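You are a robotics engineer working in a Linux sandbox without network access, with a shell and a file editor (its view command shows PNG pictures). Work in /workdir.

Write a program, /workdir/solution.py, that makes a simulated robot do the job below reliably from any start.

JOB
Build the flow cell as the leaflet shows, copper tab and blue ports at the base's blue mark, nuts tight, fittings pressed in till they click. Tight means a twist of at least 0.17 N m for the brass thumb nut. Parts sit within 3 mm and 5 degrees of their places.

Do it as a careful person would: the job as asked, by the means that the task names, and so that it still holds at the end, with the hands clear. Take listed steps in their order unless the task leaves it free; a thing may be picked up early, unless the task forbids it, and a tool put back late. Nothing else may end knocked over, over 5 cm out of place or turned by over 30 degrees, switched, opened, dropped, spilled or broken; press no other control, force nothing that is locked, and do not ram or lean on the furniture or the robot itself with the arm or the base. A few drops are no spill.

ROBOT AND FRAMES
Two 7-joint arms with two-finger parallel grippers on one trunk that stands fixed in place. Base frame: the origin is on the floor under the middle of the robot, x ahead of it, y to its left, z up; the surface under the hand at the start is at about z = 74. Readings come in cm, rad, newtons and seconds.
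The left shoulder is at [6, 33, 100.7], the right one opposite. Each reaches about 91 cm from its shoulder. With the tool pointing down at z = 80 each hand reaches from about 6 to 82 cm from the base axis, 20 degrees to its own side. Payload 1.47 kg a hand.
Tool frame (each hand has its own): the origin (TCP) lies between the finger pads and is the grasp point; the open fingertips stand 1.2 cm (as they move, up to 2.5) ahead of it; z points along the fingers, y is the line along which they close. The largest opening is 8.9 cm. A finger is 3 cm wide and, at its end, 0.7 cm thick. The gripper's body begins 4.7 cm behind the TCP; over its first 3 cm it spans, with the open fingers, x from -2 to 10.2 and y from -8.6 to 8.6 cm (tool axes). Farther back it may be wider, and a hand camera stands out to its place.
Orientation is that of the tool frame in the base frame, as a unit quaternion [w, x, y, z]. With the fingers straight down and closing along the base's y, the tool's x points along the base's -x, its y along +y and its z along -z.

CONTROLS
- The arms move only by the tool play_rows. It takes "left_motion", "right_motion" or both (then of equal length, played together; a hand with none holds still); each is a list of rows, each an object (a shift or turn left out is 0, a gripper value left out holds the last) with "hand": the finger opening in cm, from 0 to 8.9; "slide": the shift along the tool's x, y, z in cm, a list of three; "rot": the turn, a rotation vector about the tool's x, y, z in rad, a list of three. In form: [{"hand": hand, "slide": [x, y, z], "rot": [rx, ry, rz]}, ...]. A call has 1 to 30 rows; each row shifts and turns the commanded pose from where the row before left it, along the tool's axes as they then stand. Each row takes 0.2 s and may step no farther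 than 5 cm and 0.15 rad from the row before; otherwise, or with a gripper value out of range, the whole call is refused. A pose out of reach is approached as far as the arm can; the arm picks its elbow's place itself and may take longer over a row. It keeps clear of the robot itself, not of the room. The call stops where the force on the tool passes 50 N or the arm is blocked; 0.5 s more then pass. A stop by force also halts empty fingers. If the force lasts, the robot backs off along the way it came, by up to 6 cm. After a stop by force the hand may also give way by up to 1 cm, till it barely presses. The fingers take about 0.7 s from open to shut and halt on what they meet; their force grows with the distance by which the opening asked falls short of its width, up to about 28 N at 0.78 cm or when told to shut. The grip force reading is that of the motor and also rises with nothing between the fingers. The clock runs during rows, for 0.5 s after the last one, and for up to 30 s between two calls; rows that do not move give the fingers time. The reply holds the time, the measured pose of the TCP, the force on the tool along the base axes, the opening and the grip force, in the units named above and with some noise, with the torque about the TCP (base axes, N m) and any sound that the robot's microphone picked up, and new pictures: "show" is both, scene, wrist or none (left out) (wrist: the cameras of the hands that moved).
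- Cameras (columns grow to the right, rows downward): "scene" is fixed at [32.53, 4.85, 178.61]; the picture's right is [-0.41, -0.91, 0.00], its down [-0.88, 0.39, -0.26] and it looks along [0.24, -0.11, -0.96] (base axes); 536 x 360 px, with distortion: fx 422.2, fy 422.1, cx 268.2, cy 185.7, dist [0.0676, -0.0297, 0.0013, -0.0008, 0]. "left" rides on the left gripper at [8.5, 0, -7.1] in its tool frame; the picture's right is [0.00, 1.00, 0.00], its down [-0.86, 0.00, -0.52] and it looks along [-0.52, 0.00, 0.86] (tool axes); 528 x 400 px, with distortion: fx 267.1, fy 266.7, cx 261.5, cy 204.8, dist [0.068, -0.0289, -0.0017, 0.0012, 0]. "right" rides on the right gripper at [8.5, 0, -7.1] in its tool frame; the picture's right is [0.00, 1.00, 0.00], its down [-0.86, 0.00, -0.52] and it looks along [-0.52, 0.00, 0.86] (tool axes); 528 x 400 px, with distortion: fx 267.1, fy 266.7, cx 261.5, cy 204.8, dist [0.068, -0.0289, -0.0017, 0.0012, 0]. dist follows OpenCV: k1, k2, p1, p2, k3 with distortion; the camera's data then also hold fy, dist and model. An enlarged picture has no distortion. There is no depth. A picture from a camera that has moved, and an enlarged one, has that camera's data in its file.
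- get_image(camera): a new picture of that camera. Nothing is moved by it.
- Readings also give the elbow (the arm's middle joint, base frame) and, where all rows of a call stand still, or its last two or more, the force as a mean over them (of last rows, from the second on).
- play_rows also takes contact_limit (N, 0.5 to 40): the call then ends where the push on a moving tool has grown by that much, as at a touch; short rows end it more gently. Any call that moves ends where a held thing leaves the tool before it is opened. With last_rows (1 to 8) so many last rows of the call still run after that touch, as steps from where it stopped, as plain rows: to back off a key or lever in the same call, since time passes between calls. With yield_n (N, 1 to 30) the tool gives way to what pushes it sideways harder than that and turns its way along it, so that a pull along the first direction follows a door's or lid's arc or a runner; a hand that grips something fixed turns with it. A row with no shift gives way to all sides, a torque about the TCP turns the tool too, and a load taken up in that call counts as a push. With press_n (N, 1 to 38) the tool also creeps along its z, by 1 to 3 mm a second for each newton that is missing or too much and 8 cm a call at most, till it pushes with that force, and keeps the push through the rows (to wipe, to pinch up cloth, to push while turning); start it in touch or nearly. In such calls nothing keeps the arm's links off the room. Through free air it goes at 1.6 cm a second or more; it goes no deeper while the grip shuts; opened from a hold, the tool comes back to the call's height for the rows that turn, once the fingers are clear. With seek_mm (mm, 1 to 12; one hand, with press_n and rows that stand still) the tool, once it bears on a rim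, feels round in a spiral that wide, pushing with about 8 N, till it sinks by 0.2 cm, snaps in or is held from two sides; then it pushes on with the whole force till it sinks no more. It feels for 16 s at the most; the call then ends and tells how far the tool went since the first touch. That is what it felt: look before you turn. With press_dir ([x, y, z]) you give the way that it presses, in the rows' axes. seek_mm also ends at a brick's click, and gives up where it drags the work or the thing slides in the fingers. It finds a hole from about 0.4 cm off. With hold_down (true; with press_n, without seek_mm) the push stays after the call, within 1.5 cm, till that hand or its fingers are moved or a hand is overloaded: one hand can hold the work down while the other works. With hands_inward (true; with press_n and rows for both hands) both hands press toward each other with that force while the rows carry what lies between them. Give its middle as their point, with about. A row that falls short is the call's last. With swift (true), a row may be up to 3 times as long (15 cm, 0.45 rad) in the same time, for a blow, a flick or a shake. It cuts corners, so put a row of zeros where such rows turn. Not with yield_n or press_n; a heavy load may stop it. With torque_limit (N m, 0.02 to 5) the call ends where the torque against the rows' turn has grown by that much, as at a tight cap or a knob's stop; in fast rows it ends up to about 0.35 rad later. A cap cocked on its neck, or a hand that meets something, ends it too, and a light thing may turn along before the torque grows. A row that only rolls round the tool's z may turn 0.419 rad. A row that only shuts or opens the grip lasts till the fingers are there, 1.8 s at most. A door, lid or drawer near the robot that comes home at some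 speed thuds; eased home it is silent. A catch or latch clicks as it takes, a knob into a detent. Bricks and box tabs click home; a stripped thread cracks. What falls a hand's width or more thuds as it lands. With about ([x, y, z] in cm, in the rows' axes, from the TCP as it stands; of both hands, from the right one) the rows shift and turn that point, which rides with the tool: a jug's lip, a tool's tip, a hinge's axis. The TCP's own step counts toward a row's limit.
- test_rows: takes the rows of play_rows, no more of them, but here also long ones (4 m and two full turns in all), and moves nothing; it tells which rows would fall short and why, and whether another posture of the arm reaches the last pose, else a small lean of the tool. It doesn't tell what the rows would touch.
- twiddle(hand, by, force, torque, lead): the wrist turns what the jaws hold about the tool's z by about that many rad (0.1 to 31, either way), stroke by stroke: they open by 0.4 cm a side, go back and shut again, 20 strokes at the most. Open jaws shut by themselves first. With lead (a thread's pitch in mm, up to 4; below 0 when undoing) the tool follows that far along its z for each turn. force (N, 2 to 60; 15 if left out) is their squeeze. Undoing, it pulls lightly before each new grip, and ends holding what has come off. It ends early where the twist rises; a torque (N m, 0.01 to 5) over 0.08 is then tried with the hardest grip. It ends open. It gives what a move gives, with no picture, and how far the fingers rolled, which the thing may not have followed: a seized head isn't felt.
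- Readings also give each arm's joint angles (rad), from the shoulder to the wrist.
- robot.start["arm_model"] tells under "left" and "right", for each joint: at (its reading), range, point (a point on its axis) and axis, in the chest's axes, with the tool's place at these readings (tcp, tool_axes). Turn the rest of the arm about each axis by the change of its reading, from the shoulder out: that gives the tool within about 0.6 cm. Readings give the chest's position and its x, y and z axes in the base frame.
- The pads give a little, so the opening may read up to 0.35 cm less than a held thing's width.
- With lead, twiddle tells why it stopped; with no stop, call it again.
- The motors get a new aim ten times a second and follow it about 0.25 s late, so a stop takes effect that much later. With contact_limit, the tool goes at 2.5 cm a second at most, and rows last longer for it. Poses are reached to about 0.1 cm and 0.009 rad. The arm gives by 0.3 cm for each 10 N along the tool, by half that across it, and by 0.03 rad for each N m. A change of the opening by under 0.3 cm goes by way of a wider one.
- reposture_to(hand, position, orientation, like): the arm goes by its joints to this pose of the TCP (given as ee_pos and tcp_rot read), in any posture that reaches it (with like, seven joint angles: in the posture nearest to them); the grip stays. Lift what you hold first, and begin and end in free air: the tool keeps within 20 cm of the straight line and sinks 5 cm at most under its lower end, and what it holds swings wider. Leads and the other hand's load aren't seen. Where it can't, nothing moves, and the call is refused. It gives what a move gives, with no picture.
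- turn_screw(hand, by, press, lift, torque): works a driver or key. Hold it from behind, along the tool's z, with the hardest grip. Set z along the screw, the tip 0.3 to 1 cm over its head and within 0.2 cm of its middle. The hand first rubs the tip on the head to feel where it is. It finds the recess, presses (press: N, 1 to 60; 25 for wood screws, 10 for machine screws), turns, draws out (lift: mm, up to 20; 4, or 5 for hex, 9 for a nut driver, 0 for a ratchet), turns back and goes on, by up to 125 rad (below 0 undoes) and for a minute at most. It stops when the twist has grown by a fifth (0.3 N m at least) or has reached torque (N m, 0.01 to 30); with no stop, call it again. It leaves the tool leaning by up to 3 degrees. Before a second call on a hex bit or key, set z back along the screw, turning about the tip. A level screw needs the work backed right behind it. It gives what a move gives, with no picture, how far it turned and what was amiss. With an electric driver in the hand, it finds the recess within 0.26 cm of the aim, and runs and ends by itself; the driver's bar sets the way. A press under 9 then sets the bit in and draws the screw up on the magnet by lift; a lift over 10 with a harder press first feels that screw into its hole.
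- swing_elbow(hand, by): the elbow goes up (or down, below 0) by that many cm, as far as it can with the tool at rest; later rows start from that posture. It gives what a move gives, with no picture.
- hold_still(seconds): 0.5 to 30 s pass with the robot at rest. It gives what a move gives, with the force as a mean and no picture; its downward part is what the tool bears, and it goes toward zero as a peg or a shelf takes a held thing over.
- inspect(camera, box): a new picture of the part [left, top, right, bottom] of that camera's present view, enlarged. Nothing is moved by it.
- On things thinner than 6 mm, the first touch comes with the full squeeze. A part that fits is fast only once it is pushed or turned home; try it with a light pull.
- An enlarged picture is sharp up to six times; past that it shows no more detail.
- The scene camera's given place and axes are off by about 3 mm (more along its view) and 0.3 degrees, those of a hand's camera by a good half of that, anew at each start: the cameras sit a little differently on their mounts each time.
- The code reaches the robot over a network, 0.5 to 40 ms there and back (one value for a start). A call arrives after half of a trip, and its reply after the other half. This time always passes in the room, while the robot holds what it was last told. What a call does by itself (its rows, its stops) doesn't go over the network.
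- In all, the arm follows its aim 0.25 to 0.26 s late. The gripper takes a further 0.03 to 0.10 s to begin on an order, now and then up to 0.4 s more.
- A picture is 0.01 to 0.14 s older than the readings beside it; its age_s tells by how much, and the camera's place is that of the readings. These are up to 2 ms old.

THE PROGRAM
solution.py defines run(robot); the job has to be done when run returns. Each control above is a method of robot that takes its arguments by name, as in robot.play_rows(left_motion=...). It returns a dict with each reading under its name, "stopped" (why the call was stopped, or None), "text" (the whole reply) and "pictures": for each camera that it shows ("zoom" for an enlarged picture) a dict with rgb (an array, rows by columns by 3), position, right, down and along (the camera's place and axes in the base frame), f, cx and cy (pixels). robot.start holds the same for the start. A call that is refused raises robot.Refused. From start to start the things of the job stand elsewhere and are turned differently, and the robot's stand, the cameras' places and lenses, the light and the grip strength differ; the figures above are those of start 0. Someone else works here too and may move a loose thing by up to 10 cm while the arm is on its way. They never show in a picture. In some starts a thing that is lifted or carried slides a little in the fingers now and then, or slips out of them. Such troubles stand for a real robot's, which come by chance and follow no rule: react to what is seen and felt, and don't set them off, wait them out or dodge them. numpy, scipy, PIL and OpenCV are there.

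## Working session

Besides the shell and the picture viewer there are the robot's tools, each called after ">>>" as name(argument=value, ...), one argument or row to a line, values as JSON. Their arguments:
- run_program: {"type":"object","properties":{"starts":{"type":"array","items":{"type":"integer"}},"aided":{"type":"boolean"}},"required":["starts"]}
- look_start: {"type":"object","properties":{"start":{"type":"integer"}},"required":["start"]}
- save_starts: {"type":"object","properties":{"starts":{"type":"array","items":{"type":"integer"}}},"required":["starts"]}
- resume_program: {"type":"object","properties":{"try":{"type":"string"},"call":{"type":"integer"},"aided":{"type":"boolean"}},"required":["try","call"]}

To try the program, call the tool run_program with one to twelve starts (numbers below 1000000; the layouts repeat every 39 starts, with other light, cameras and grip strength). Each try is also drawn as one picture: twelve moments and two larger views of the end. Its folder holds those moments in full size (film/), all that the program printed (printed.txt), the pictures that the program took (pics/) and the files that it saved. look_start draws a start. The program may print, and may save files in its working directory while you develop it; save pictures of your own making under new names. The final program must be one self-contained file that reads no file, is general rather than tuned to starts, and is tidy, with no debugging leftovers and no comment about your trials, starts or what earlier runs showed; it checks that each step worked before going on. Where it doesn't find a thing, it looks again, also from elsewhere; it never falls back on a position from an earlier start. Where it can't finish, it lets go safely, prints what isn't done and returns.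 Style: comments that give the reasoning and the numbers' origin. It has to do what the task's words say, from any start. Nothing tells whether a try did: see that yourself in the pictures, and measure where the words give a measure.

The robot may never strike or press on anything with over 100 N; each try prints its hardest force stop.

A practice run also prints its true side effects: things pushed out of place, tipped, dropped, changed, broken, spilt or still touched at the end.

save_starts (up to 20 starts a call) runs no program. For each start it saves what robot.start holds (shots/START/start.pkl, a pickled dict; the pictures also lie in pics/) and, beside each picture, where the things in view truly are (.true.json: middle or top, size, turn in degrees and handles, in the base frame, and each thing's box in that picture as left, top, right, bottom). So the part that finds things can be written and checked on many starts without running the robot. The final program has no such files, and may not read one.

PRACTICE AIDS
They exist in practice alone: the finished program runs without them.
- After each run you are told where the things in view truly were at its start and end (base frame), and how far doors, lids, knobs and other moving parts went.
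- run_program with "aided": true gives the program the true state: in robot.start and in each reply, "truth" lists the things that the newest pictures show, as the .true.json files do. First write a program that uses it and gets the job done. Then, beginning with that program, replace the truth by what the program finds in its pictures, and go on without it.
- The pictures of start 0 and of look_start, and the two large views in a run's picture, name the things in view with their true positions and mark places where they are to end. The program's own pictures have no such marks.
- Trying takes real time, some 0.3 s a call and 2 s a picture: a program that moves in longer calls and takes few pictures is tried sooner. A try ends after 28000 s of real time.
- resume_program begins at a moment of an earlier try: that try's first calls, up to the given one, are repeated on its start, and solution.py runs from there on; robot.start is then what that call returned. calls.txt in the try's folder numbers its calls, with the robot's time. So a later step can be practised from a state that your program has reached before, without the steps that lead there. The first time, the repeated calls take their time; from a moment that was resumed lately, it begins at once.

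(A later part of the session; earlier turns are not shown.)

```bash
cd /workdir; cat src/p3_finding.py src/p4_arm.py
```

```text
# ---------------------------------------------------------------------------------------------
# Finding the things
# ---------------------------------------------------------------------------------------------

WORK_AREA = (27, 98, -62, 31)  # the bench from its front edge to the leaflet, wall to yellow tape


def blocks_of(things):
    return [block for thing in things for block in thing.blocks()]


def patch(x, y, z, size=(0.3, 0.3, 0)):
    """A small grid of points at which to take a colour."""
    return np.array([x, y, z]) + np.array(list(itertools.product((-1, 0, 1), repeat=3))) * size


def is_coloured(rgb, name):
    """Colours are relative to the grey of the bench, so that light and colour cast drop out.
    Each bound lies about midway between what the coloured parts and the grey ones measure."""
    r, g, b = np.moveaxis(rgb, -1, 0)
    if name == 'red':
        return (r > 1.6 * g) & (r > 1.6 * b) & (g < 1.25 * b) & (r > 0.25)
    if name == 'blue':
        return (b > 1.6 * r) & (b > 1.35 * g) & (b > 0.25)
    if name == 'brass':
        return (r > 2.0 * b) & (g > 1.5 * b) & (r > 0.25)
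    return r > 1.3 * b  # orange, even where it glares


def silhouette(view, blocks, corner, size, fine=3):
    """The share of each pixel of a part of the picture that some blocks would cover."""
    angles = (np.arange(12) + 0.5) * np.pi / 6
    around = np.c_[np.cos(angles), np.sin(angles)]
    image = np.zeros((size * fine, size * fine), np.uint8)
    for B, half, rounded in blocks:
        ring = np.sign(around) * (half[:2] - rounded) + rounded * around
        points = np.concatenate([np.c_[ring, np.full(12, z)] for z in (-half[2], half[2])])
        pixels = (view.pixels(place(B, points)) - corner + 0.5) * fine - 0.5
        cv2.fillConvexPoly(image, cv2.convexHull(np.rint(pixels).astype(np.int32)), 255)
    return cv2.resize(image, (size, size), interpolation=cv2.INTER_AREA) / 255


def lying(kind, x, y, floor, yaw):
    """The pose of a round thing on its side, with the middle of its body over x, y."""
    return pose(x, y, floor + kind.width / 2, yaw) @ step(turn=(0, np.pi / 2, 0)) @ pose(z=-kind.middle)


class Finder:
    """Finds things in a set of pictures.  What it has found hides and excludes what it seeks next."""

    def __init__(self, views, grey, known=()):
        self.views, self.grey, self.known = views, grey, list(known)

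    def colour(self, points):
        """Glare only adds light, so the darkest of the views shows a thing's own colour best."""
        seen = [view.colour(points, blocks_of(self.known)) for view in self.views]
        return min((rgb / self.grey for rgb in seen if rgb is not None), key=sum, default=np.ones(3))

    def is_taken(self, point):
        """Whether a point lies in or under something that is already known."""
        return is_hidden(patch(*point), point + 100 * UP, blocks_of(self.known)).any()

    def keep(self, things, wanted):
        """Takes the best of these things, as many of each kind as are wanted and one a place."""
        kept, wanted = [], list(wanted)
        for thing in sorted(things, key=lambda thing: -thing.score):
            if thing.kind in wanted and not self.is_taken(thing.middle()):
                wanted.remove(thing.kind)
                kept.append(thing)
                self.known.append(thing)
        return kept

    def fitted(self, kind, T, spread):
        return Thing(kind, *fit(self.views, kind.shape, T, spread, blocks_of(self.known)))

    def level_things(self, kind, foot, most, region=WORK_AREA):
        """Things with the outline of one kind that stand level, with their foot at a given height."""
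        edges = kind.shape.edges
        edges = edges[(np.abs(edges[:, 0, 2] - kind.height - 0.2) < 0.25) & (edges[:, 2, 2] > 0)]
        size = np.linalg.norm(edges[:, 0, :2], axis=1).max()
        cell = max(0.14, size / 32)
        top = TopView(self.views, foot + kind.height, region, cell)
        tops = [T for T, _ in top.search(edges, np.arange(0, np.pi, 2 * cell / size), 0.33, size / 2)
                if not self.is_taken(T[:3, 3] - 0.15 * UP)]
        things = [self.fitted(kind, raised(T, -kind.height), level_spread(0.25, 0.04)) for T in tops[:most]]
        return [thing for thing in things if thing.score > 0.4]

    def foot_lines(self, length, yaw, region):
        """Long straight edges on the bench, nearest first; the others lie on what stands there."""
        edges = Shape().rim([(0, -length / 2), (0, length / 2)], 0).edges
        top = TopView(self.views, TABLE + 0.2, region, 0.2)
        lines = top.search(edges, yaw + np.arange(-12, 12.1, 0.5) * DEG, 0.3, 0.3)
        lines = lines and top.search(edges, [heading(lines[0][0])], 0.7 * lines[0][1], 0.3)
        return sorted((T for T, _ in lines), key=lambda T: T[:2, 3] @ T[:2, 0])

    def wall(self):
        lines = self.foot_lines(30, -np.pi / 2, (30, 80, -72, -42))
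        return [Thing(WALL, T @ pose(yaw=np.pi / 2)) for T in lines[:1]]

    def leaflet(self):
        # The foot line says little about where the board ends, so several places along it are tried.
        boards = [self.fitted(LEAFLET, T @ pose(y=along), [0.5, 3, 0.2, 0, 0.05, 0.01])
                  for T in self.foot_lines(42, 0, (70, 98, -50, 36))[:2] for along in (-12, -6, 0, 6, 12)]
        for board in boards:  # a board whose end is out of view has explained less
            points = place(board.T, LEAFLET.shape.edges[:, 0])
            board.score *= np.any([view.frames(points) for view in self.views], axis=0).mean() ** 0.5
        return boards

    def apparatus(self):
        boxes = self.level_things(APPARATUS, TABLE, 8, (60, 100, 12, 48))
        for box in boxes:
            box.T = box.T @ pose(yaw=np.pi * (box.T[0, 0] < 0))
        return [box for box in boxes if box.score > 0.6 and box.T[0, 0] > 0.95]  # it faces the robot

    def end_plates(self, foot):
        def rings(T):
            return sum(is_coloured(self.colour(place(T, np.c_[circle(0.78, x, y), [1.4] * 16])), name)
                       for name, x, y in PORTS)

        return [Thing(END_PLATE, T, thing.score) for thing in self.level_things(END_PLATE, foot, 4)
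                for T in (thing.T, thing.T @ pose(yaw=np.pi)) if rings(T) >= 2]

    def shown(self, corners, T):
        """How well the pictures show a rim on a thin plate's top."""
        return evidence(self.views, Shape().rim(corners, 0.3), T, blocks_of(self.known))

    def with_tab(self, kind, T):
        """T or its half turn, whichever puts the kind's tab where the pictures show one."""
        tab = rectangle(2.4, 1.6, -4.9 if kind is COPPER else 4.9)
        return max((T, T @ pose(yaw=np.pi)), key=lambda T: self.shown(tab, T))

    def sort_plate(self, T):
        """Tells the five sorts of plate apart by colour and window."""
        corners = [patch(x, y, 0.3) for x in (-2.9, 2.9) for y in (-1.5, 1.5)]
        rgb = self.colour(place(T, np.concatenate(corners)))
        if rgb.mean() < 0.8:  # gaskets measure up to 0.6 of the bench's grey, the others 1.1 or more
            return GASKET
        if self.shown(rectangle(*WINDOW), T) > 0.3:
            return MEMBRANE if is_coloured(rgb, 'orange') else FRAME
        return COPPER if is_coloured(rgb, 'orange') else ANODE

    def plates(self, foot):
        found = []
        for thickness in (0.3, 0.8):  # a frame's top lies higher than that of the others
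            for blank in self.level_things(BLANK, foot + thickness - 0.3, 14):
                kind = self.sort_plate(blank.T)
                if kind.height == thickness:
                    T = self.with_tab(kind, blank.T) if kind in (COPPER, ANODE) else blank.T
                    found.append(self.fitted(kind, raised(T, 0.3 - thickness), level_spread(0.15, 0.02)))
        return [plate for plate in found if plate.score > 0.42]

    def felts(self, foot):
        def is_dark(pad):
            spots = [patch(x, y, 1.0) for x in (-1.2, 0, 1.2) for y in (-0.8, 0.8)]
            return max(self.colour(place(pad.T, spot)).mean() for spot in spots) < 0.8

        return [pad for pad in self.level_things(FELT, foot, 12) if is_dark(pad)]

    def floor_under(self, x, y):
        """The top of what a small thing would rest on at this place."""
        tops = [B[2, 3] + half[2] for B, half, _ in blocks_of(self.known)
                if (np.abs(place(inverse(B), (x, y, TABLE))[:2]) < half[:2]).all() and B[2, 3] < TABLE + 3]
        return max(tops, default=TABLE)

    def postures(self, kind, view, pixel):
        """The ways in which a round thing may stand and lie so that its middle shows at a pixel."""
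        floor = self.floor_under(*view.on_level(pixel, TABLE + 2)[:2])
        middle = kind.middle + 0.15 * (kind is not NUT)  # the barb draws the colour's middle up
        standing = pose(*view.on_level(pixel, floor + middle)[:2], floor)
        for holder in (thing for thing in self.known if thing.kind is HOLDER and kind is not NUT):
            foot = TABLE + HOLDER_TOP - BODY[0]
            T = pose(*view.on_level(pixel, foot + middle)[:2], foot)
            if min(apart(T, holder.T @ pose(x)) for x in HOLDER_HOLES) < 0.8:
                standing = T
        x, y, _ = view.on_level(pixel, floor + kind.width / 2)
        return standing, [lying(kind, x, y, floor, yaw) @ pose(z=kind.middle - middle)
                          for yaw in np.arange(18) * 20 * DEG]

    def overlap(self, kind, T, masks):
        """How well the coloured part of a round thing covers the patches of its colour."""
        blocks = [(T @ B, half, rounded) for B, half, rounded in kind.shape.blocks if B[2, 3] > 0.6]
        middle, shares = place(T, (0, 0, kind.middle)), []
        for view, mask in zip(self.views, masks):
            if view.shows(patch(*middle, (1, 1, 0)), blocks_of(self.known)).mean() > 0.85:
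                scale = view.f / view.local(middle)[2]
                size, centre = 2 * int(2.4 * scale) + 1, np.rint(view.pixels(middle))
                model = silhouette(view, blocks, centre - size // 2, size)
                near = cv2.dilate(model, np.ones((int(0.9 * scale) | 1,) * 2))  # not its neighbours
                seen = cv2.getRectSubPix(mask, (size, size), tuple(centre)) * near + 1e-6
                # Views disagree by a few mm, so the outlines are compared with their middles joined.
                shift = np.subtract(ndimage.center_of_mass(model), ndimage.center_of_mass(seen))
                seen = ndimage.shift(seen, shift, order=1)
                share = np.minimum(model, seen).sum() / np.maximum(model, seen).sum()
                shares.append(share * np.exp(-shift @ shift / scale ** 2))
        return np.mean(shares) if shares else 0.0

    def round_thing(self, kind, view, pixel, masks):
        """The posture that best explains a patch of colour, by its edges and its outline."""
        standing, on_side = self.postures(kind, view, pixel)
        on_side = max(on_side, key=lambda T: self.overlap(kind, T, masks))
        choices = [self.fitted(kind, standing, level_spread(0.2, 0)),
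                   self.fitted(kind, on_side, [0, 0.2, 0.2, 0.1, 0, 0])]
        for thing in choices:
            thing.score = np.sqrt(thing.score) * self.overlap(kind, thing.T, masks)
        return max(choices, key=lambda thing: thing.score)

    def round_things(self, kind):
        """Nuts or fittings, upright or on their side, found by their colour."""
        masks = [is_coloured(view.rgb / self.grey, kind.colour).astype(np.uint8) for view in self.views]
        solid = blocks_of(thing for thing in self.known if thing.kind not in (HOLDER, SLOT))
        found = []
        for view, mask in zip(self.views, masks):
            _, _, sizes, centres = cv2.connectedComponentsWithStats(mask)
            for area, pixel in zip(sizes[1:, cv2.CC_STAT_AREA], centres[1:]):
                point = view.on_level(pixel, TABLE + 1.2)
                area = area * (view.local(point)[2] / view.f / kind.width) ** 2
                if 0.4 < area < 3.5 and point[1] < WORK_AREA[3] and view.shows(point, solid)[0]:
                    found.append(self.round_thing(kind, view, pixel, masks))
        return [thing for thing in found if thing.score > 0.38]

    def again(self, thing, spread):
        """A thing fitted anew near its last pose."""
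        new = self.fitted(thing.kind, thing.T, spread * np.array([1, 1, 1, 1, 1, thing.kind.period > 0]))
        if thing.kind in (COPPER, ANODE):
            new.T = self.with_tab(thing.kind, new.T)
        return new

    def blue_mark(self, T):
        """How clearly the base's label shows with its blue patch at the -x end of this pose, or
        None if the side that would bear it is not seen."""
        blocks, contrasts = BASE.shape.blocks_at(T) + blocks_of(self.known), []
        for view in self.views:
            eye = place(inverse(T), view.eye)
            ends = [view.colour(place(T, patch(x, -4.22, 1.05, (0.5, 0, 0.15))), blocks) for x in (-4.7, 4.7)]
            if -4.2 - eye[1] > 0.25 * eye[2] and all(rgb is not None for rgb in ends):
                blue, red = ((b - r) / (b + r + 0.05) for r, _, b in ends / self.grey)
                contrasts.append(min(blue, -red))
        return max(contrasts, default=None)


# ---------------------------------------------------------------------------------------------
# An arm: where it can go without touching anything, and its moves
# ---------------------------------------------------------------------------------------------

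CAMERA = pose(8.5, 0, -7.1)  # the hand camera in the tool frame: its right, down and forward
CAMERA[:3, :3] = np.array([[0, 1, 0], [-0.8561, 0, -0.5168], [-0.5168, 0, 0.8561]]).T
FOCAL, CENTRE, PICTURE = 267.0, np.array([262, 203]), np.array([528, 400])
TRAVEL = 90.0  # at this height of the TCP a held fitting passes 2 cm over the finished cell


def tool(yaw, pitch=0.0):
    """Fingers down with the camera on the side that yaw points to.  A positive pitch tips the
    fingers toward that side too, which brings the camera up and the wrist back."""
    return pose(yaw=yaw) @ step(turn=(np.pi, 0, 0)) @ step(turn=(0, pitch, 0))


def box_points(blocks, spacing):
    """Points on the surfaces of some blocks."""
    clouds = []
    for B, half, rounded in blocks:
        axes = [np.linspace(-h, h, int(2 * h / spacing) + 2) for h in half]
        grid = np.stack(np.meshgrid(*axes), axis=-1).reshape(-1, 3)
        grid = grid[(np.abs(grid) > half - 1e-6).any(axis=1)]
        if rounded:
            grid[:, :2] *= np.minimum(1, rounded / (np.linalg.norm(grid[:, :2], axis=1) + 1e-9))[:, None]
        clouds.append(place(B, grid))
    return np.concatenate(clouds)


def distances(points, blocks, within=3.0):
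    """Each point's distance to the nearest block (below 0 inside one), up to a limit."""
    nearest = np.full(len(points), within)
    low, high = points.min(axis=0), points.max(axis=0)
    middle, reach = (low + high) / 2, np.linalg.norm(high - low) / 2 + within
    for B, half, rounded in blocks:
        if np.linalg.norm(np.maximum(np.abs((middle - B[:3, 3]) @ B[:3, :3]) - half, 0)) < reach:
            out = np.abs((points - B[:3, 3]) @ B[:3, :3]) - half
            flat = out[:, :2] + rounded
            side = np.linalg.norm(np.maximum(flat, 0), axis=1) + np.minimum(flat.max(axis=1), 0) - rounded
            gap = np.hypot(np.maximum(side, 0), np.maximum(out[:, 2], 0))
            nearest = np.minimum(nearest, gap + np.minimum(np.maximum(side, out[:, 2]), 0))
    return nearest


@functools.lru_cache(maxsize=None)
def hand_points(opening):
    """Points on the fingers, and points on the gripper's body, the camera and its cable box."""
    body = Shape().block((0, 0, -5.1), (4.2, 10.2, 2.0)).block((0, 0, -10.5), (7.6, 10.2, 8.8))
    body.block((7.0, 0, -8.0), (6.6, 2.8, 4.2)).block((-4.6, 0, -10.3), (3.4, 3.2, 5.8))
    return box_points(finger_shape(opening).blocks, 0.45), box_points(body.blocks, 1.0)


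class Chain:
    """An arm's joints, as robot.start describes them."""

    def __init__(self, start, name):
        model, chest = start['arm_model'][name], pose(*start['chest position'])
        chest[:3, :3] = np.transpose(start['chest axes'])
        self.rest, self.limits = np.array(model['at']), np.array(model['range'])
        self.points = place(chest, model['point'])
        self.axes = model['axis'] @ chest[:3, :3].T / np.linalg.norm(model['axis'], axis=1)[:, None]
        self.tool = pose(*model['tcp'])
        self.tool[:3, :3] = Rotation.from_matrix(np.transpose(model['tool_axes'])).as_matrix()
        self.tool, self.side = chest @ self.tool, 1 if name == 'left' else -1

    def forward(self, angles):
        """The tool's pose, and each joint's place and axis."""
        T, points, axes = np.eye(4), np.zeros((7, 3)), np.zeros((7, 3))
        for i, (point, axis) in enumerate(zip(self.points, self.axes)):
            points[i], axes[i] = T[:3, :3] @ point + T[:3, 3], T[:3, :3] @ axis
            T[:3, :3] = cv2.Rodrigues(axes[i] * (angles[i] - self.rest[i]))[0] @ T[:3, :3]
            T[:3, 3] = points[i] - T[:3, :3] @ point
        return T @ self.tool, points, axes

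    def solve(self, T, swivel):
        """Joint angles for a tool pose with the elbow up and joint 3 given, or None."""
        wrist = place(T, (0, 0, -24.7)) - self.points[0]
        if np.linalg.norm(wrist) > 76:
            return None
        bend = np.interp(np.linalg.norm(wrist), [20, 60, 74], [2.8, 1.4, 0.6])
        angles = np.array([-self.side * np.arctan2(wrist[1], wrist[0]), 1.5 - 0.8 * bend, swivel, bend, 0, 1.2, 0])
        for turn in range(30):
            S, points, axes = self.forward(angles)
            if turn == 0:
                roll = S[:3, :3].T @ T[:3, :3]
                angles[6] = np.arctan2(roll[1, 0] - roll[0, 1], roll[0, 0] + roll[1, 1])
                continue
            miss = np.r_[T[:3, 3] - S[:3, 3], 30 * cv2.Rodrigues(T[:3, :3] @ S[:3, :3].T)[0][:, 0]]
            if miss @ miss < 1e-3:
                break
            J = np.r_[np.cross(axes, S[:3, 3] - points).T, 30 * axes.T] * [1, 1, 0, 1, 1, 1, 1]
            change = J.T @ np.linalg.solve(J @ J.T + 2 * np.eye(6), miss)
            angles += change * min(1, 0.4 / np.abs(change).max())
            angles[3] = max(angles[3], 0.5)  # at about 0.4 the arm is stretched straight
        else:
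            return None
        angles[6] = wrap(angles[6])
        return angles if self.allows(angles) else None

    def allows(self, angles):
        """Near a straight elbow or wrist, small moves of the tool need large turns of the joints."""
        spare = np.minimum(angles - self.limits[:, 0], self.limits[:, 1] - angles)
        return spare.min() > 0.25 and angles[3] > 0.7 and abs(angles[5]) > 0.25

    def balls(self, angles):
        """Centres and radii of balls that cover the arm (sized in pictures from the other hand)."""
        T, P, A = self.forward(angles)
        forearm = [P[4] + self.side * reach * A[4] for reach in (12, 20, 28)]  # axes are mirrored
        across = [P[3] + side * A[3] for side in (-7, -2, 2)] + [P[4] + side * A[5] for side in (-4.5, 1)]
        centres = [(P[1] + P[2]) / 2, P[2], *forearm, forearm[2] - 7 * A[3], forearm[0] - 4 * A[5],
                   *across, P[6], place(T, (0, 0, -23))]
        return np.array(centres), 5.5

    def gap(self, angles, blocks):
        centres, radius = self.balls(angles)
        return min(distances(centres, blocks, 12.0).min(), centres[:, 2].min() - TABLE) - radius


def hand_gap(T, opening, blocks):
    """The least gap between the hand and anything else; the body gets 0.5 cm more."""
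    fingers, body = (place(T, points) for points in hand_points(round(opening, 1)))
    return min(distances(fingers, blocks).min(), distances(body, blocks).min() - 0.5,
               body[:, 2].min() - TABLE - 0.5)


def at_height(T, z):
    return raised(T, z - T[2, 3])


class Arm:
    """The moves of one arm.  Through free air it goes by its joints along a checked way; near
    things it goes in straight lines, which it keeps to about 0.03 cm when it may yield."""

    def __init__(self, robot, name, rest):
        self.robot, self.name, self.rest = robot, name, rest
        self.chain, self.mount = Chain(robot.start, name), np.eye(4)
        self.load, self.span = None, 0.0  # what the fingers hold, posed in the tool frame; its width
        self.sounds = []
        self.read(robot.start)

    def read(self, reply):
        w, x, y, z = reply[self.name + '_tcp_rot']
        self.T = pose(*reply[self.name + '_ee_pos'])
        self.T[:3, :3] = Rotation.from_quat([x, y, z, w]).as_matrix()
        self.angles = np.array(reply[self.name + '_joint angles'])
        self.opening, self.stopped = reply[self.name + '_width'], reply['stopped']
        self.text = reply['text']
        for line in self.text.splitlines():
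            self.sounds += re.findall('snap|click|pop', line) if line.startswith('heard') else []
        if self.load and self.opening < self.span - 0.5:
            lost, self.load = self.load, None
            raise Trouble(f'the {lost.kind.name} is no longer in the {self.name} hand')

    def call(self, control, **arguments):
        try:
            self.read(getattr(self.robot, control)(**arguments))
        except self.robot.Refused as refusal:
            raise Trouble(f'{control} was refused: {refusal}') from refusal

    def play(self, rows, **options):
        self.call('play_rows', **{self.name + '_motion': rows}, **options)

    def grip(self, opening):
        self.play([{'hand': float(np.clip(opening, 0, 8.9))}])

    def slide(self, T, pace=1.6, guard=None, give=10):
        """Goes straight to a pose, by pace cm a row.  With a guard (N) it ends at a touch, and
        tells whether there was one."""
        way = difference(self.T, T)
        count = int(max(np.linalg.norm(way[:3]) / pace, np.linalg.norm(way[3:]) / 0.08)) + 1
        rows = [{'slide': (way[:3] @ step(turn=way[3:] * i / count)[:3, :3] / count).tolist(),
                 'rot': (way[3:] / count).tolist()} for i in range(count)]
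        for first in range(0, count, 30):
            self.play(rows[first:first + 30], yield_n=give, **({'contact_limit': guard} if guard else {}))
            if self.stopped and not guard:
                raise Trouble(f'the {self.name} arm was stopped: {self.stopped}')
            if self.stopped:
                return True
        return False

    def rise(self, z=TRAVEL):
        if self.T[2, 3] < z - 0.5:
            self.slide(at_height(self.T, z))

    def posture(self, poses, blocks):
        """Joint angles for the first pose, in a posture that keeps off the room in all of them."""
        for swivel in np.array([0, -0.5, 0.5, -1.0, 1.0]):
            found = []
            for T in poses:
                angles = self.chain.solve(T, swivel)
                if angles is None or self.chain.gap(angles, blocks) < 2.5:
                    break
                found.append(angles)
            else:
                if np.ptp(found, axis=0).max() < 1.0:
                    return found[0]
        return None

    def way(self, goal, blocks):
        """The postures by which the joints can go to another one, clear of everything: none
        where the direct way is free, else two on a way that bows out; None if there is no way."""
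        load = box_points(self.load.blocks(), 1.0) if self.load else np.zeros((1, 3))

        def gap(angles):
            T = self.chain.forward(angles)[0]
            return min(self.chain.gap(angles, blocks) - 0.5, hand_gap(T, self.opening, blocks),
                       T[2, 3] - TABLE - 12, distances(place(T, load), blocks).min())

        start, random = self.angles, np.random.default_rng(0)
        least = min(1.0, gap(start) - 0.2, gap(goal) - 0.2)
        for spread in np.linspace(0, 0.4, 200):
            bow = spread * random.normal(size=7)
            between = [start + share * (goal - start) + bow for share in (0.1, 0.9) if spread]
            stops = [start, *between, goal]
            if all(self.chain.allows(angles) for angles in between) and all(
                    gap(angles) > least for a, b in zip(stops, stops[1:])
                    for angles in np.linspace(a, b, int(np.abs(b - a).max() / 0.06) + 2)):
                return between
        return None

    def travel(self, T, angles, blocks):
        """Goes to a pose and posture, and tells whether there was a free way."""
        self.rise()
        between = self.way(angles, blocks)
        if between is None:
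            return False
        for S, like in [(self.chain.forward(like)[0], like) for like in between] + [(T, angles)]:
            x, y, z, w = Rotation.from_matrix(S[:3, :3]).as_quat().tolist()
            self.call('reposture_to', hand=self.name, position=S[:3, 3].tolist(),
                      orientation=[w, x, y, z], like=like.tolist())
            if self.stopped:
                raise Trouble(f'the {self.name} arm was stopped: {self.stopped}')
        return True

    def go(self, poses, blocks):
        """Goes to the first of some poses that it has room for, and tells whether there was one."""
        for T in poses:
            angles = self.posture([T], blocks) if hand_gap(T, self.opening, blocks) > 1.5 else None
            if angles is not None and self.travel(T, angles, blocks):
                return True
        return False

    def picture(self, box):
        reply = self.robot.inspect(camera=self.name, box=[int(edge) for edge in box])
        return View(reply['pictures']['zoom'], self.mount, finger_shape(self.opening).blocks_at(self.T))

    def look(self, points):
        """An enlarged picture that holds these points, as far as the camera sees them."""
        X = place(inverse(self.T @ CAMERA), points)
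        pixels = np.clip(CENTRE + FOCAL * X[:, :2] / np.maximum(X[:, 2:], 1), 0, PICTURE)
        size = PICTURE * np.clip(((np.ptp(pixels, axis=0) + 16) / PICTURE).max(), 1 / 6, 1)
        corner = np.clip((pixels.min(axis=0) + pixels.max(axis=0) - size) / 2, 0, PICTURE - size)
        return self.picture([*corner, *(corner + size)])
```

```bash
cd /workdir; cat src/p5_plan.py; cat dev/hook.py tools/mk.sh tools/ls.sh tools/ed.py tools/pic.py
```

```text
# ---------------------------------------------------------------------------------------------
# Choosing grasps
# ---------------------------------------------------------------------------------------------

# Pitches of the tool in degrees.  A pitched tool reaches up to 14 cm farther.  A thing taken
# lying at 55 degrees is upright at 35 degrees the other way, with the hand just off the bench.
DIRECT, FETCH, STAND_UP = (0, 8), (0, 8, 16, 24, 32, 45), (55,)
UPRIGHT_REACH = 69.5  # from the shoulder, with the fingers straight down and some bend in the elbow


def span(kind, hold):
    """The width between the fingers of a thing that lies in the tool as hold says."""
    return FELT_LENGTH if kind is FELT and abs(hold[1, 0]) > 0.7 else kind.width


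def opening_for(kind, hold, letting_go=False):
    """Wide enough for the errors of a picture; in the cell, no wider than needed."""
    return span(kind, hold) + ((0.55 if kind.width < 2 else 1.0) if letting_go else 1.3)


def is_lying(thing):
    return tilt(thing.T) > 45 * DEG


def grasp_pose(point, lowest, yaw, pitch, width):
    """The tool pose with the fingertips' lowest corner at a given height, at which the pads
    meet a thing on a level line that has a given point for its middle."""
    tip, lean, depth = finger_tip(width), abs(pitch) + 1e-9, point[2] - lowest
    behind = min(depth * np.tan(lean), 3.9)
    ahead = min(depth / np.tan(lean), 3.0 / np.cos(lean) - behind)
    along = np.copysign(1, pitch) * (tip * np.sin(lean) - 1.5 * np.cos(lean) + (ahead - behind) / 2)
    z = lowest + tip * np.cos(lean) + 1.5 * np.sin(lean)
    return pose(point[0], point[1], z, yaw) @ pose(x=-along) @ tool(0, pitch)


def grasps(thing, pitch):
    """The grasps of a thing with the tool pitched by that much, either way."""
    kind, middle = thing.kind, thing.middle()
    if is_lying(thing):
        axis = np.arctan2(thing.T[1, 2], thing.T[0, 2])
        points, lowest, yaws = [middle], middle[2] - kind.width / 2 + 0.1, [axis, axis + np.pi]
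    else:
        lowest = thing.T[2, 3] + kind.tips - 0.3 * (kind.tips > 1 and pitch > 0)
        points, lowest = [place(thing.T, (0, 0, max(kind.middle, kind.tips + 0.4)))], max(lowest, TABLE + 0.02)
        between = np.pi / 2 if kind is FELT else np.pi if kind.period else 15 * DEG
        yaws = heading(thing.T) + np.arange(0, 2 * np.pi - 1e-6, between)
        if kind in PLATES and pitch > 20 * DEG:  # off their middle, for the hand to pass something
            points += [place(thing.T, (x, 0, kind.middle)) for x in (-1.2, 1.2)]
    return [grasp_pose(point, lowest, yaw, lean, kind.width)
            for point in points for yaw in yaws for lean in {pitch, -pitch}]


def nearer_place(base, reach, fixtures, parts):
    """Where to draw the base for reach(pose) to be small enough: not far, not turned by much,
    touching nothing on the way, and leaving the parts round it room for the fingers."""
    outline, choices = box_points(BASE.shape.blocks[:1], 0.6), []

    def gaps(T, things):
        return np.array([distances(place(T, outline), thing.blocks(), 4.0).min() for thing in things])

    least = np.minimum(gaps(base, fixtures + parts) - 0.05, 1.0)
    for length, bearing, turn in itertools.product(np.arange(0.5, 4.3, 0.4), np.arange(120, 285, 15) * DEG,
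                                                   np.arange(-24, 25, 8) * DEG):
        way = [pose(share * length * np.cos(bearing), share * length * np.sin(bearing)) @ base
               @ pose(yaw=share * turn) for share in (0.33, 0.67, 1)]
        if reach(way[-1]) < UPRIGHT_REACH and all((gaps(T, fixtures + parts) > least).all() for T in way):
            choices.append((0.3 * length + abs(turn) + ((4.0 - gaps(way[-1], parts)) ** 2).sum(), way[-1]))
    if not choices:
        raise Trouble('the base is out of reach and there is no room to draw it nearer')
    return min(choices, key=lambda choice: choice[0])[1]


class Planner:
    """Finds ways to take a thing and put it elsewhere, among the other things as they now stand."""

    def __init__(self, others):
        self.blocks, self.rated = blocks_of(others), {}

    def rate(self, arm, T, opening):
        """What it costs to come down on a tool pose from the height of travel (infinite where that
        cannot be done), and the joint angles up there."""
        key = arm.name, (T.round(2) + 0.0).tobytes(), opening
        if key not in self.rated:
            self.rated[key] = np.inf, None
            gap = hand_gap(T, opening, self.blocks)
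            if gap > 0.15 and all(hand_gap(raised(T, dz), opening, self.blocks) > 0.15 for dz in (1, 2.5, 5, 9)):
                angles = arm.posture([at_height(T, max(TRAVEL, T[2, 3])), T], self.blocks)
                if angles is not None:
                    cost = 2 * max(0, 1 - gap) + 0.3 * abs(angles[2]) + 0.1 * angles[6] ** 2
                    self.rated[key] = cost, angles
        return self.rated[key]

    def put(self, arm, kind, hold, targets):
        """The best of some targets for a thing that lies in the tool as hold says, or None."""
        def cost(target):
            return self.rate(arm, target @ inverse(hold), opening_for(kind, hold, letting_go=True))[0]

        best = min(targets, key=cost)
        return best if cost(best) < np.inf else None

    def transfer(self, thing, targets, arms, pitches):
        """An arm and a grasp that can bring a thing to one of the targets, or None."""
        for pitch, arm in itertools.product(pitches, arms):
            rated = [(self.rate(arm, T, opening_for(thing.kind, inverse(T) @ thing.T))[0], T)
                     for T in grasps(thing, pitch * DEG)]
            for cost, T in sorted(rated, key=lambda pair: pair[0]):
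                if cost < np.inf and self.put(arm, thing.kind, inverse(T) @ thing.T, targets) is not None:
                    return arm, T
        return None

    def free_places(self, thing, slots):
        """Where a thing can be set down upright with room round it, nearest first."""
        kind = thing.kind
        turns = [pose(), pose(yaw=np.pi)] if kind.period > np.pi else [pose()]
        bench = [pose(x, y, TABLE) @ turn for x in range(36, 68, 4) for y in range(-40, 21, 4) for turn in turns]
        rails = [raised(slot.T, RAIL_TOP) @ turn for slot in slots if kind in PLATES for turn in turns]
        outline = box_points(kind.shape.blocks, 0.8)
        size = np.linalg.norm(outline[:, :2], axis=1).max()
        for T in sorted(rails, key=lambda T: apart(T, thing.T)):
            if distances(place(raised(T, 0.25), outline), self.blocks).min() > 0.2:
                yield T
        for T in sorted(bench, key=lambda T: apart(T, thing.T)):
            if distances(place(T, [(0, 0, 0.5), (0, 0, 3)]), self.blocks, 12.0).min() > size + 3:
                yield T

    def detour(self, thing, targets, slots, arms):
        """An arm, a grasp and the poses at which to set a thing down, so that the first of the
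        arms can go on from there; or None."""
        kind = thing.kind
        places = (T for T in self.free_places(thing, slots)
                  if apart(T, thing.T) > 2 or is_lying(thing)
                  if self.transfer(Thing(kind, T), targets, arms[:1], [0]))
        for T in itertools.islice(places, 8):
            way = self.transfer(thing, kind.alike(T), arms, STAND_UP if is_lying(thing) else FETCH)
            if way:
                return *way, kind.alike(T)
            if is_lying(thing):  # first lay it where there is room to get behind it
                for yaw in np.array([180, 225, 135, 270, 90]) * DEG:
                    laid = lying(kind, *T[:2, 3], TABLE, yaw)
                    way = (self.transfer(Thing(kind, laid), kind.alike(T), arms[:1], STAND_UP)
                           and self.transfer(thing, [laid], arms, FETCH))
                    if way:
                        return *way, [laid]
        return None


# ======================= development only =======================
import pickle, time, traceback
np.set_printoptions(precision=2, suppress=True, linewidth=200)
_LOG = open('log.txt', 'w', buffering=1); _N = [0]; _PICS = []; _J = []; _T = [0.0]; _TRUTH = [None]
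def log(*a): print(f'[{_N[0]} {_T[0]:.0f}s]', *a, file=_LOG)
def ps(T): return f'({T[0,3]:.2f} {T[1,3]:.2f} {T[2,3]:.2f} y{heading(T)/DEG:.1f} t{min(tilt(T), np.pi-tilt(T))/DEG:.1f})'
class Spy:
    def __init__(s, robot): s.r = robot; s.start = robot.start; s.Refused = robot.Refused
    def __getattr__(s, name):
        def f(**k):
            r = getattr(s.r, name)(**k); _N[0] += 1; _T[0] = r.get('t', _T[0])
            if r.get('truth'): _TRUTH[0] = r['truth']
            extra = [l[:150] for l in r['text'].split('\n') if not l.startswith(('t:', 'left_', 'right_', 'chest')) and 'allow a turn' not in l]
            h = k.get('hand') or k.get('camera') or ('left' if 'left_motion' in k else 'right')
            if name == 'inspect':
                p = dict(r['pictures']['zoom']); a = getattr(_J[0], h); p['rgb'] = cv2.imencode('.png', p['rgb'])[1]
                _PICS.append(dict(p, n=_N[0], T=a.T, width=a.opening, mount=a.mount, truth=r.get('truth'), hand=h))
            else:
                o = {a: b for a, b in k.items() if a in ('contact_limit', 'press_n', 'seek_mm')}
                log('   ', name[:4], h[0], len(k.get(h + '_motion', [])), o or '', r[h + '_ee_pos'], 'w', r[h + '_width'], 'F', r[h + '_wrist_force'], 'q3 %.1f q7 %.1f' % tuple(np.array(r[h + '_joint angles'])[[2, 6]]), *extra)
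            return r
        return f
def wrapm(cls, name, after):
    old = getattr(cls, name)
    def new(self, *a, **k):
        t = time.process_time()
        try: r = old(self, *a, **k)
        except Trouble as e: log(name, 'TROUBLE', e); raise
        after(self, r, time.process_time() - t, *a, **k); return r
    setattr(cls, name, new)
wrapm(Job, 'measure', lambda s, r, dt, f, t, sp, arm=None: log('  measure', t.kind.name, ps(r.T), 'd', difference(t.T, r.T) * [1, 1, 1, 57, 57, 57], 'score %.2f' % r.score))
wrapm(Job, 'choose', lambda s, r, dt, k, tg: log('CHOOSE', k.name, ps(r[0].T), r[1].name, ps(r[2]), 'via ' + ps(r[3][0]) if r[3] else 'direct', 'cpu %.1f' % dt))
wrapm(Job, 'lower', lambda s, r, dt, put, e: log('  LOWER short %.2f' % r, 'off', difference(put, s.right.T)[:2]))
wrapm(Job, 'study_base', lambda s, r, dt, v: log('BASE', ps(s.base), 'mount', difference(np.eye(4), s.right.mount) * [1, 1, 1, 1e3, 1e3, 1e3]))
wrapm(Finder, 'blue_mark', lambda s, r, dt, T: log('  mark', r))
wrapm(Job, 'survey', lambda s, r, dt: log('SURVEY cpu %.0f' % dt, *['\n      %s %s %.2f' % (t.kind.name, ps(t.T), t.score) for t in [*s.room.values(), *s.loose]]))
def dump():
    pickle.dump(_PICS, open('pics.pkl', 'wb'))
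def state(job):
    f = lambda L: [(t.kind.name, t.T.copy(), t.score) for t in L]
    return dict(n=_N[0], room=f(job.room.values()), slots=f(job.slots), loose=f(job.loose), built=f(job.built), base=job.base, grey=job.grey, mount=job.right.mount, chains=(job.right.chain.__dict__, job.left.chain.__dict__))
def restore(job, st):
    K = {k.name: k for k in (BASE, END_PLATE, HOLDER, LEAFLET, NUT, FELT, WALL, SLOT, APPARATUS, *PLATES, *FITTINGS.values())}
    f = lambda L: [Thing(K[n], T, s) for n, T, s in L]
    job.room = {t.kind: t for t in f(st['room'])}; job.slots = f(st['slots']); job.loose = f(st['loose']); job.built = f(st['built'])
    job.base, job.grey, job.right.mount, job.surveys, job.in_doubt = st['base'], st['grey'], st['mount'], 1, False
_steps = Job.steps; _STATES = {}
def steps(job):
    _J[:] = [job]; first = 0
    if RESUME:
        st = pickle.load(open(RESUME[0], 'rb'))[RESUME[1]]; restore(job, st); first = RESUME[1]; _N[0] = st['n']
    for i, (name, action) in enumerate(_steps(job)):
        if i < first or not WANT(i, name): continue
        def act(i=i, name=name, action=action):
            _STATES.setdefault(i, state(job)); pickle.dump(_STATES, open('states.pkl', 'wb')); log('STEP', i, name); action()
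        yield name, act
Job.steps = steps
_run = run
def run(robot):
    spy = Spy(robot)
    if RESUME:
        chains = list(pickle.load(open(RESUME[0], 'rb'))[RESUME[1]]['chains'])
        Chain.__init__ = lambda s, start, name: s.__dict__.update(chains[name == 'left'])
    t = time.time()
    try: _run(spy)
    except Exception: print(traceback.format_exc()[-900:]); log(traceback.format_exc())
    dump(); print('sim %.0f s, real %.0f s, cpu %.0f s' % (_T[0], time.time() - t, time.process_time()))
#!/bin/bash
# mk.sh final | mk.sh "<python expr of i,name>" [states.pkl step]
cd /workdir
cat src/p*.py > solution.py
if [ "$1" != final ]; then
  cat dev/hook.py >> solution.py
  echo "WANT = lambda i, name: ${1:-True}" >> solution.py
  if [ -n "$2" ]; then echo "RESUME = ('$2', $3)" >> solution.py; else echo "RESUME = None" >> solution.py; fi
  [ -f dev/extra.py ] && cat dev/extra.py >> solution.py
fi
python3 -m py_compile solution.py && wc -l solution.py
#!/bin/bash
# ls.sh run_folder [from_call to_call]  - compact log
f=/workdir/runs/$1/log.txt
if [ -z "$2" ]; then grep -E "STEP|CHOOSE|LOWER|TROUBLE|twid|heard" $f | sed -E 's/ cpu .*//; s/ +/ /g; s/F \[[^]]*\] //; s/\(right hand\)//' | cut -c1-${W:-150}
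else awk -v a=$2 -v b=$3 '/^\[/{n=substr($1,2)+0} n>=a && n<=b' $f | sed -E "s/ +/ /g; s/the force on the tool changed.*/GUARD/; s/stopped in row ([0-9]+) \((right|left) hand\):/@\1/; s/'contact_limit': /cl/" | cut -c1-${W:-170}; fi
def sub(f,a,b,n=1):
    f='/workdir/src/'+[x for x in __import__('os').listdir('/workdir/src') if x.startswith('p%d'%f)][0]
    s=open(f).read(); assert s.count(a)>=1,(f,a); assert n==0 or s.count(a)==1,('many',a); open(f,'w').write(s.replace(a,b))
exec(open('/workdir/tools/off.py').read())
# pic.py cols scale run:n,n,n ...
ims=[]
for a in sys.argv[3:]:
    d,ns=a.split(':'); vs={v.n:v for v in run_views(d)}
    for n in ns.split(','):
        n=min(vs,key=lambda k:abs(k-int(n))); im=vs[n].raw.copy(); cv2.putText(im,f'{d[4:]} {n}',(4,18),0,0.6,(255,255,0),2); ims.append(im)
save(ims,int(sys.argv[1]),scale=float(sys.argv[2]))
```

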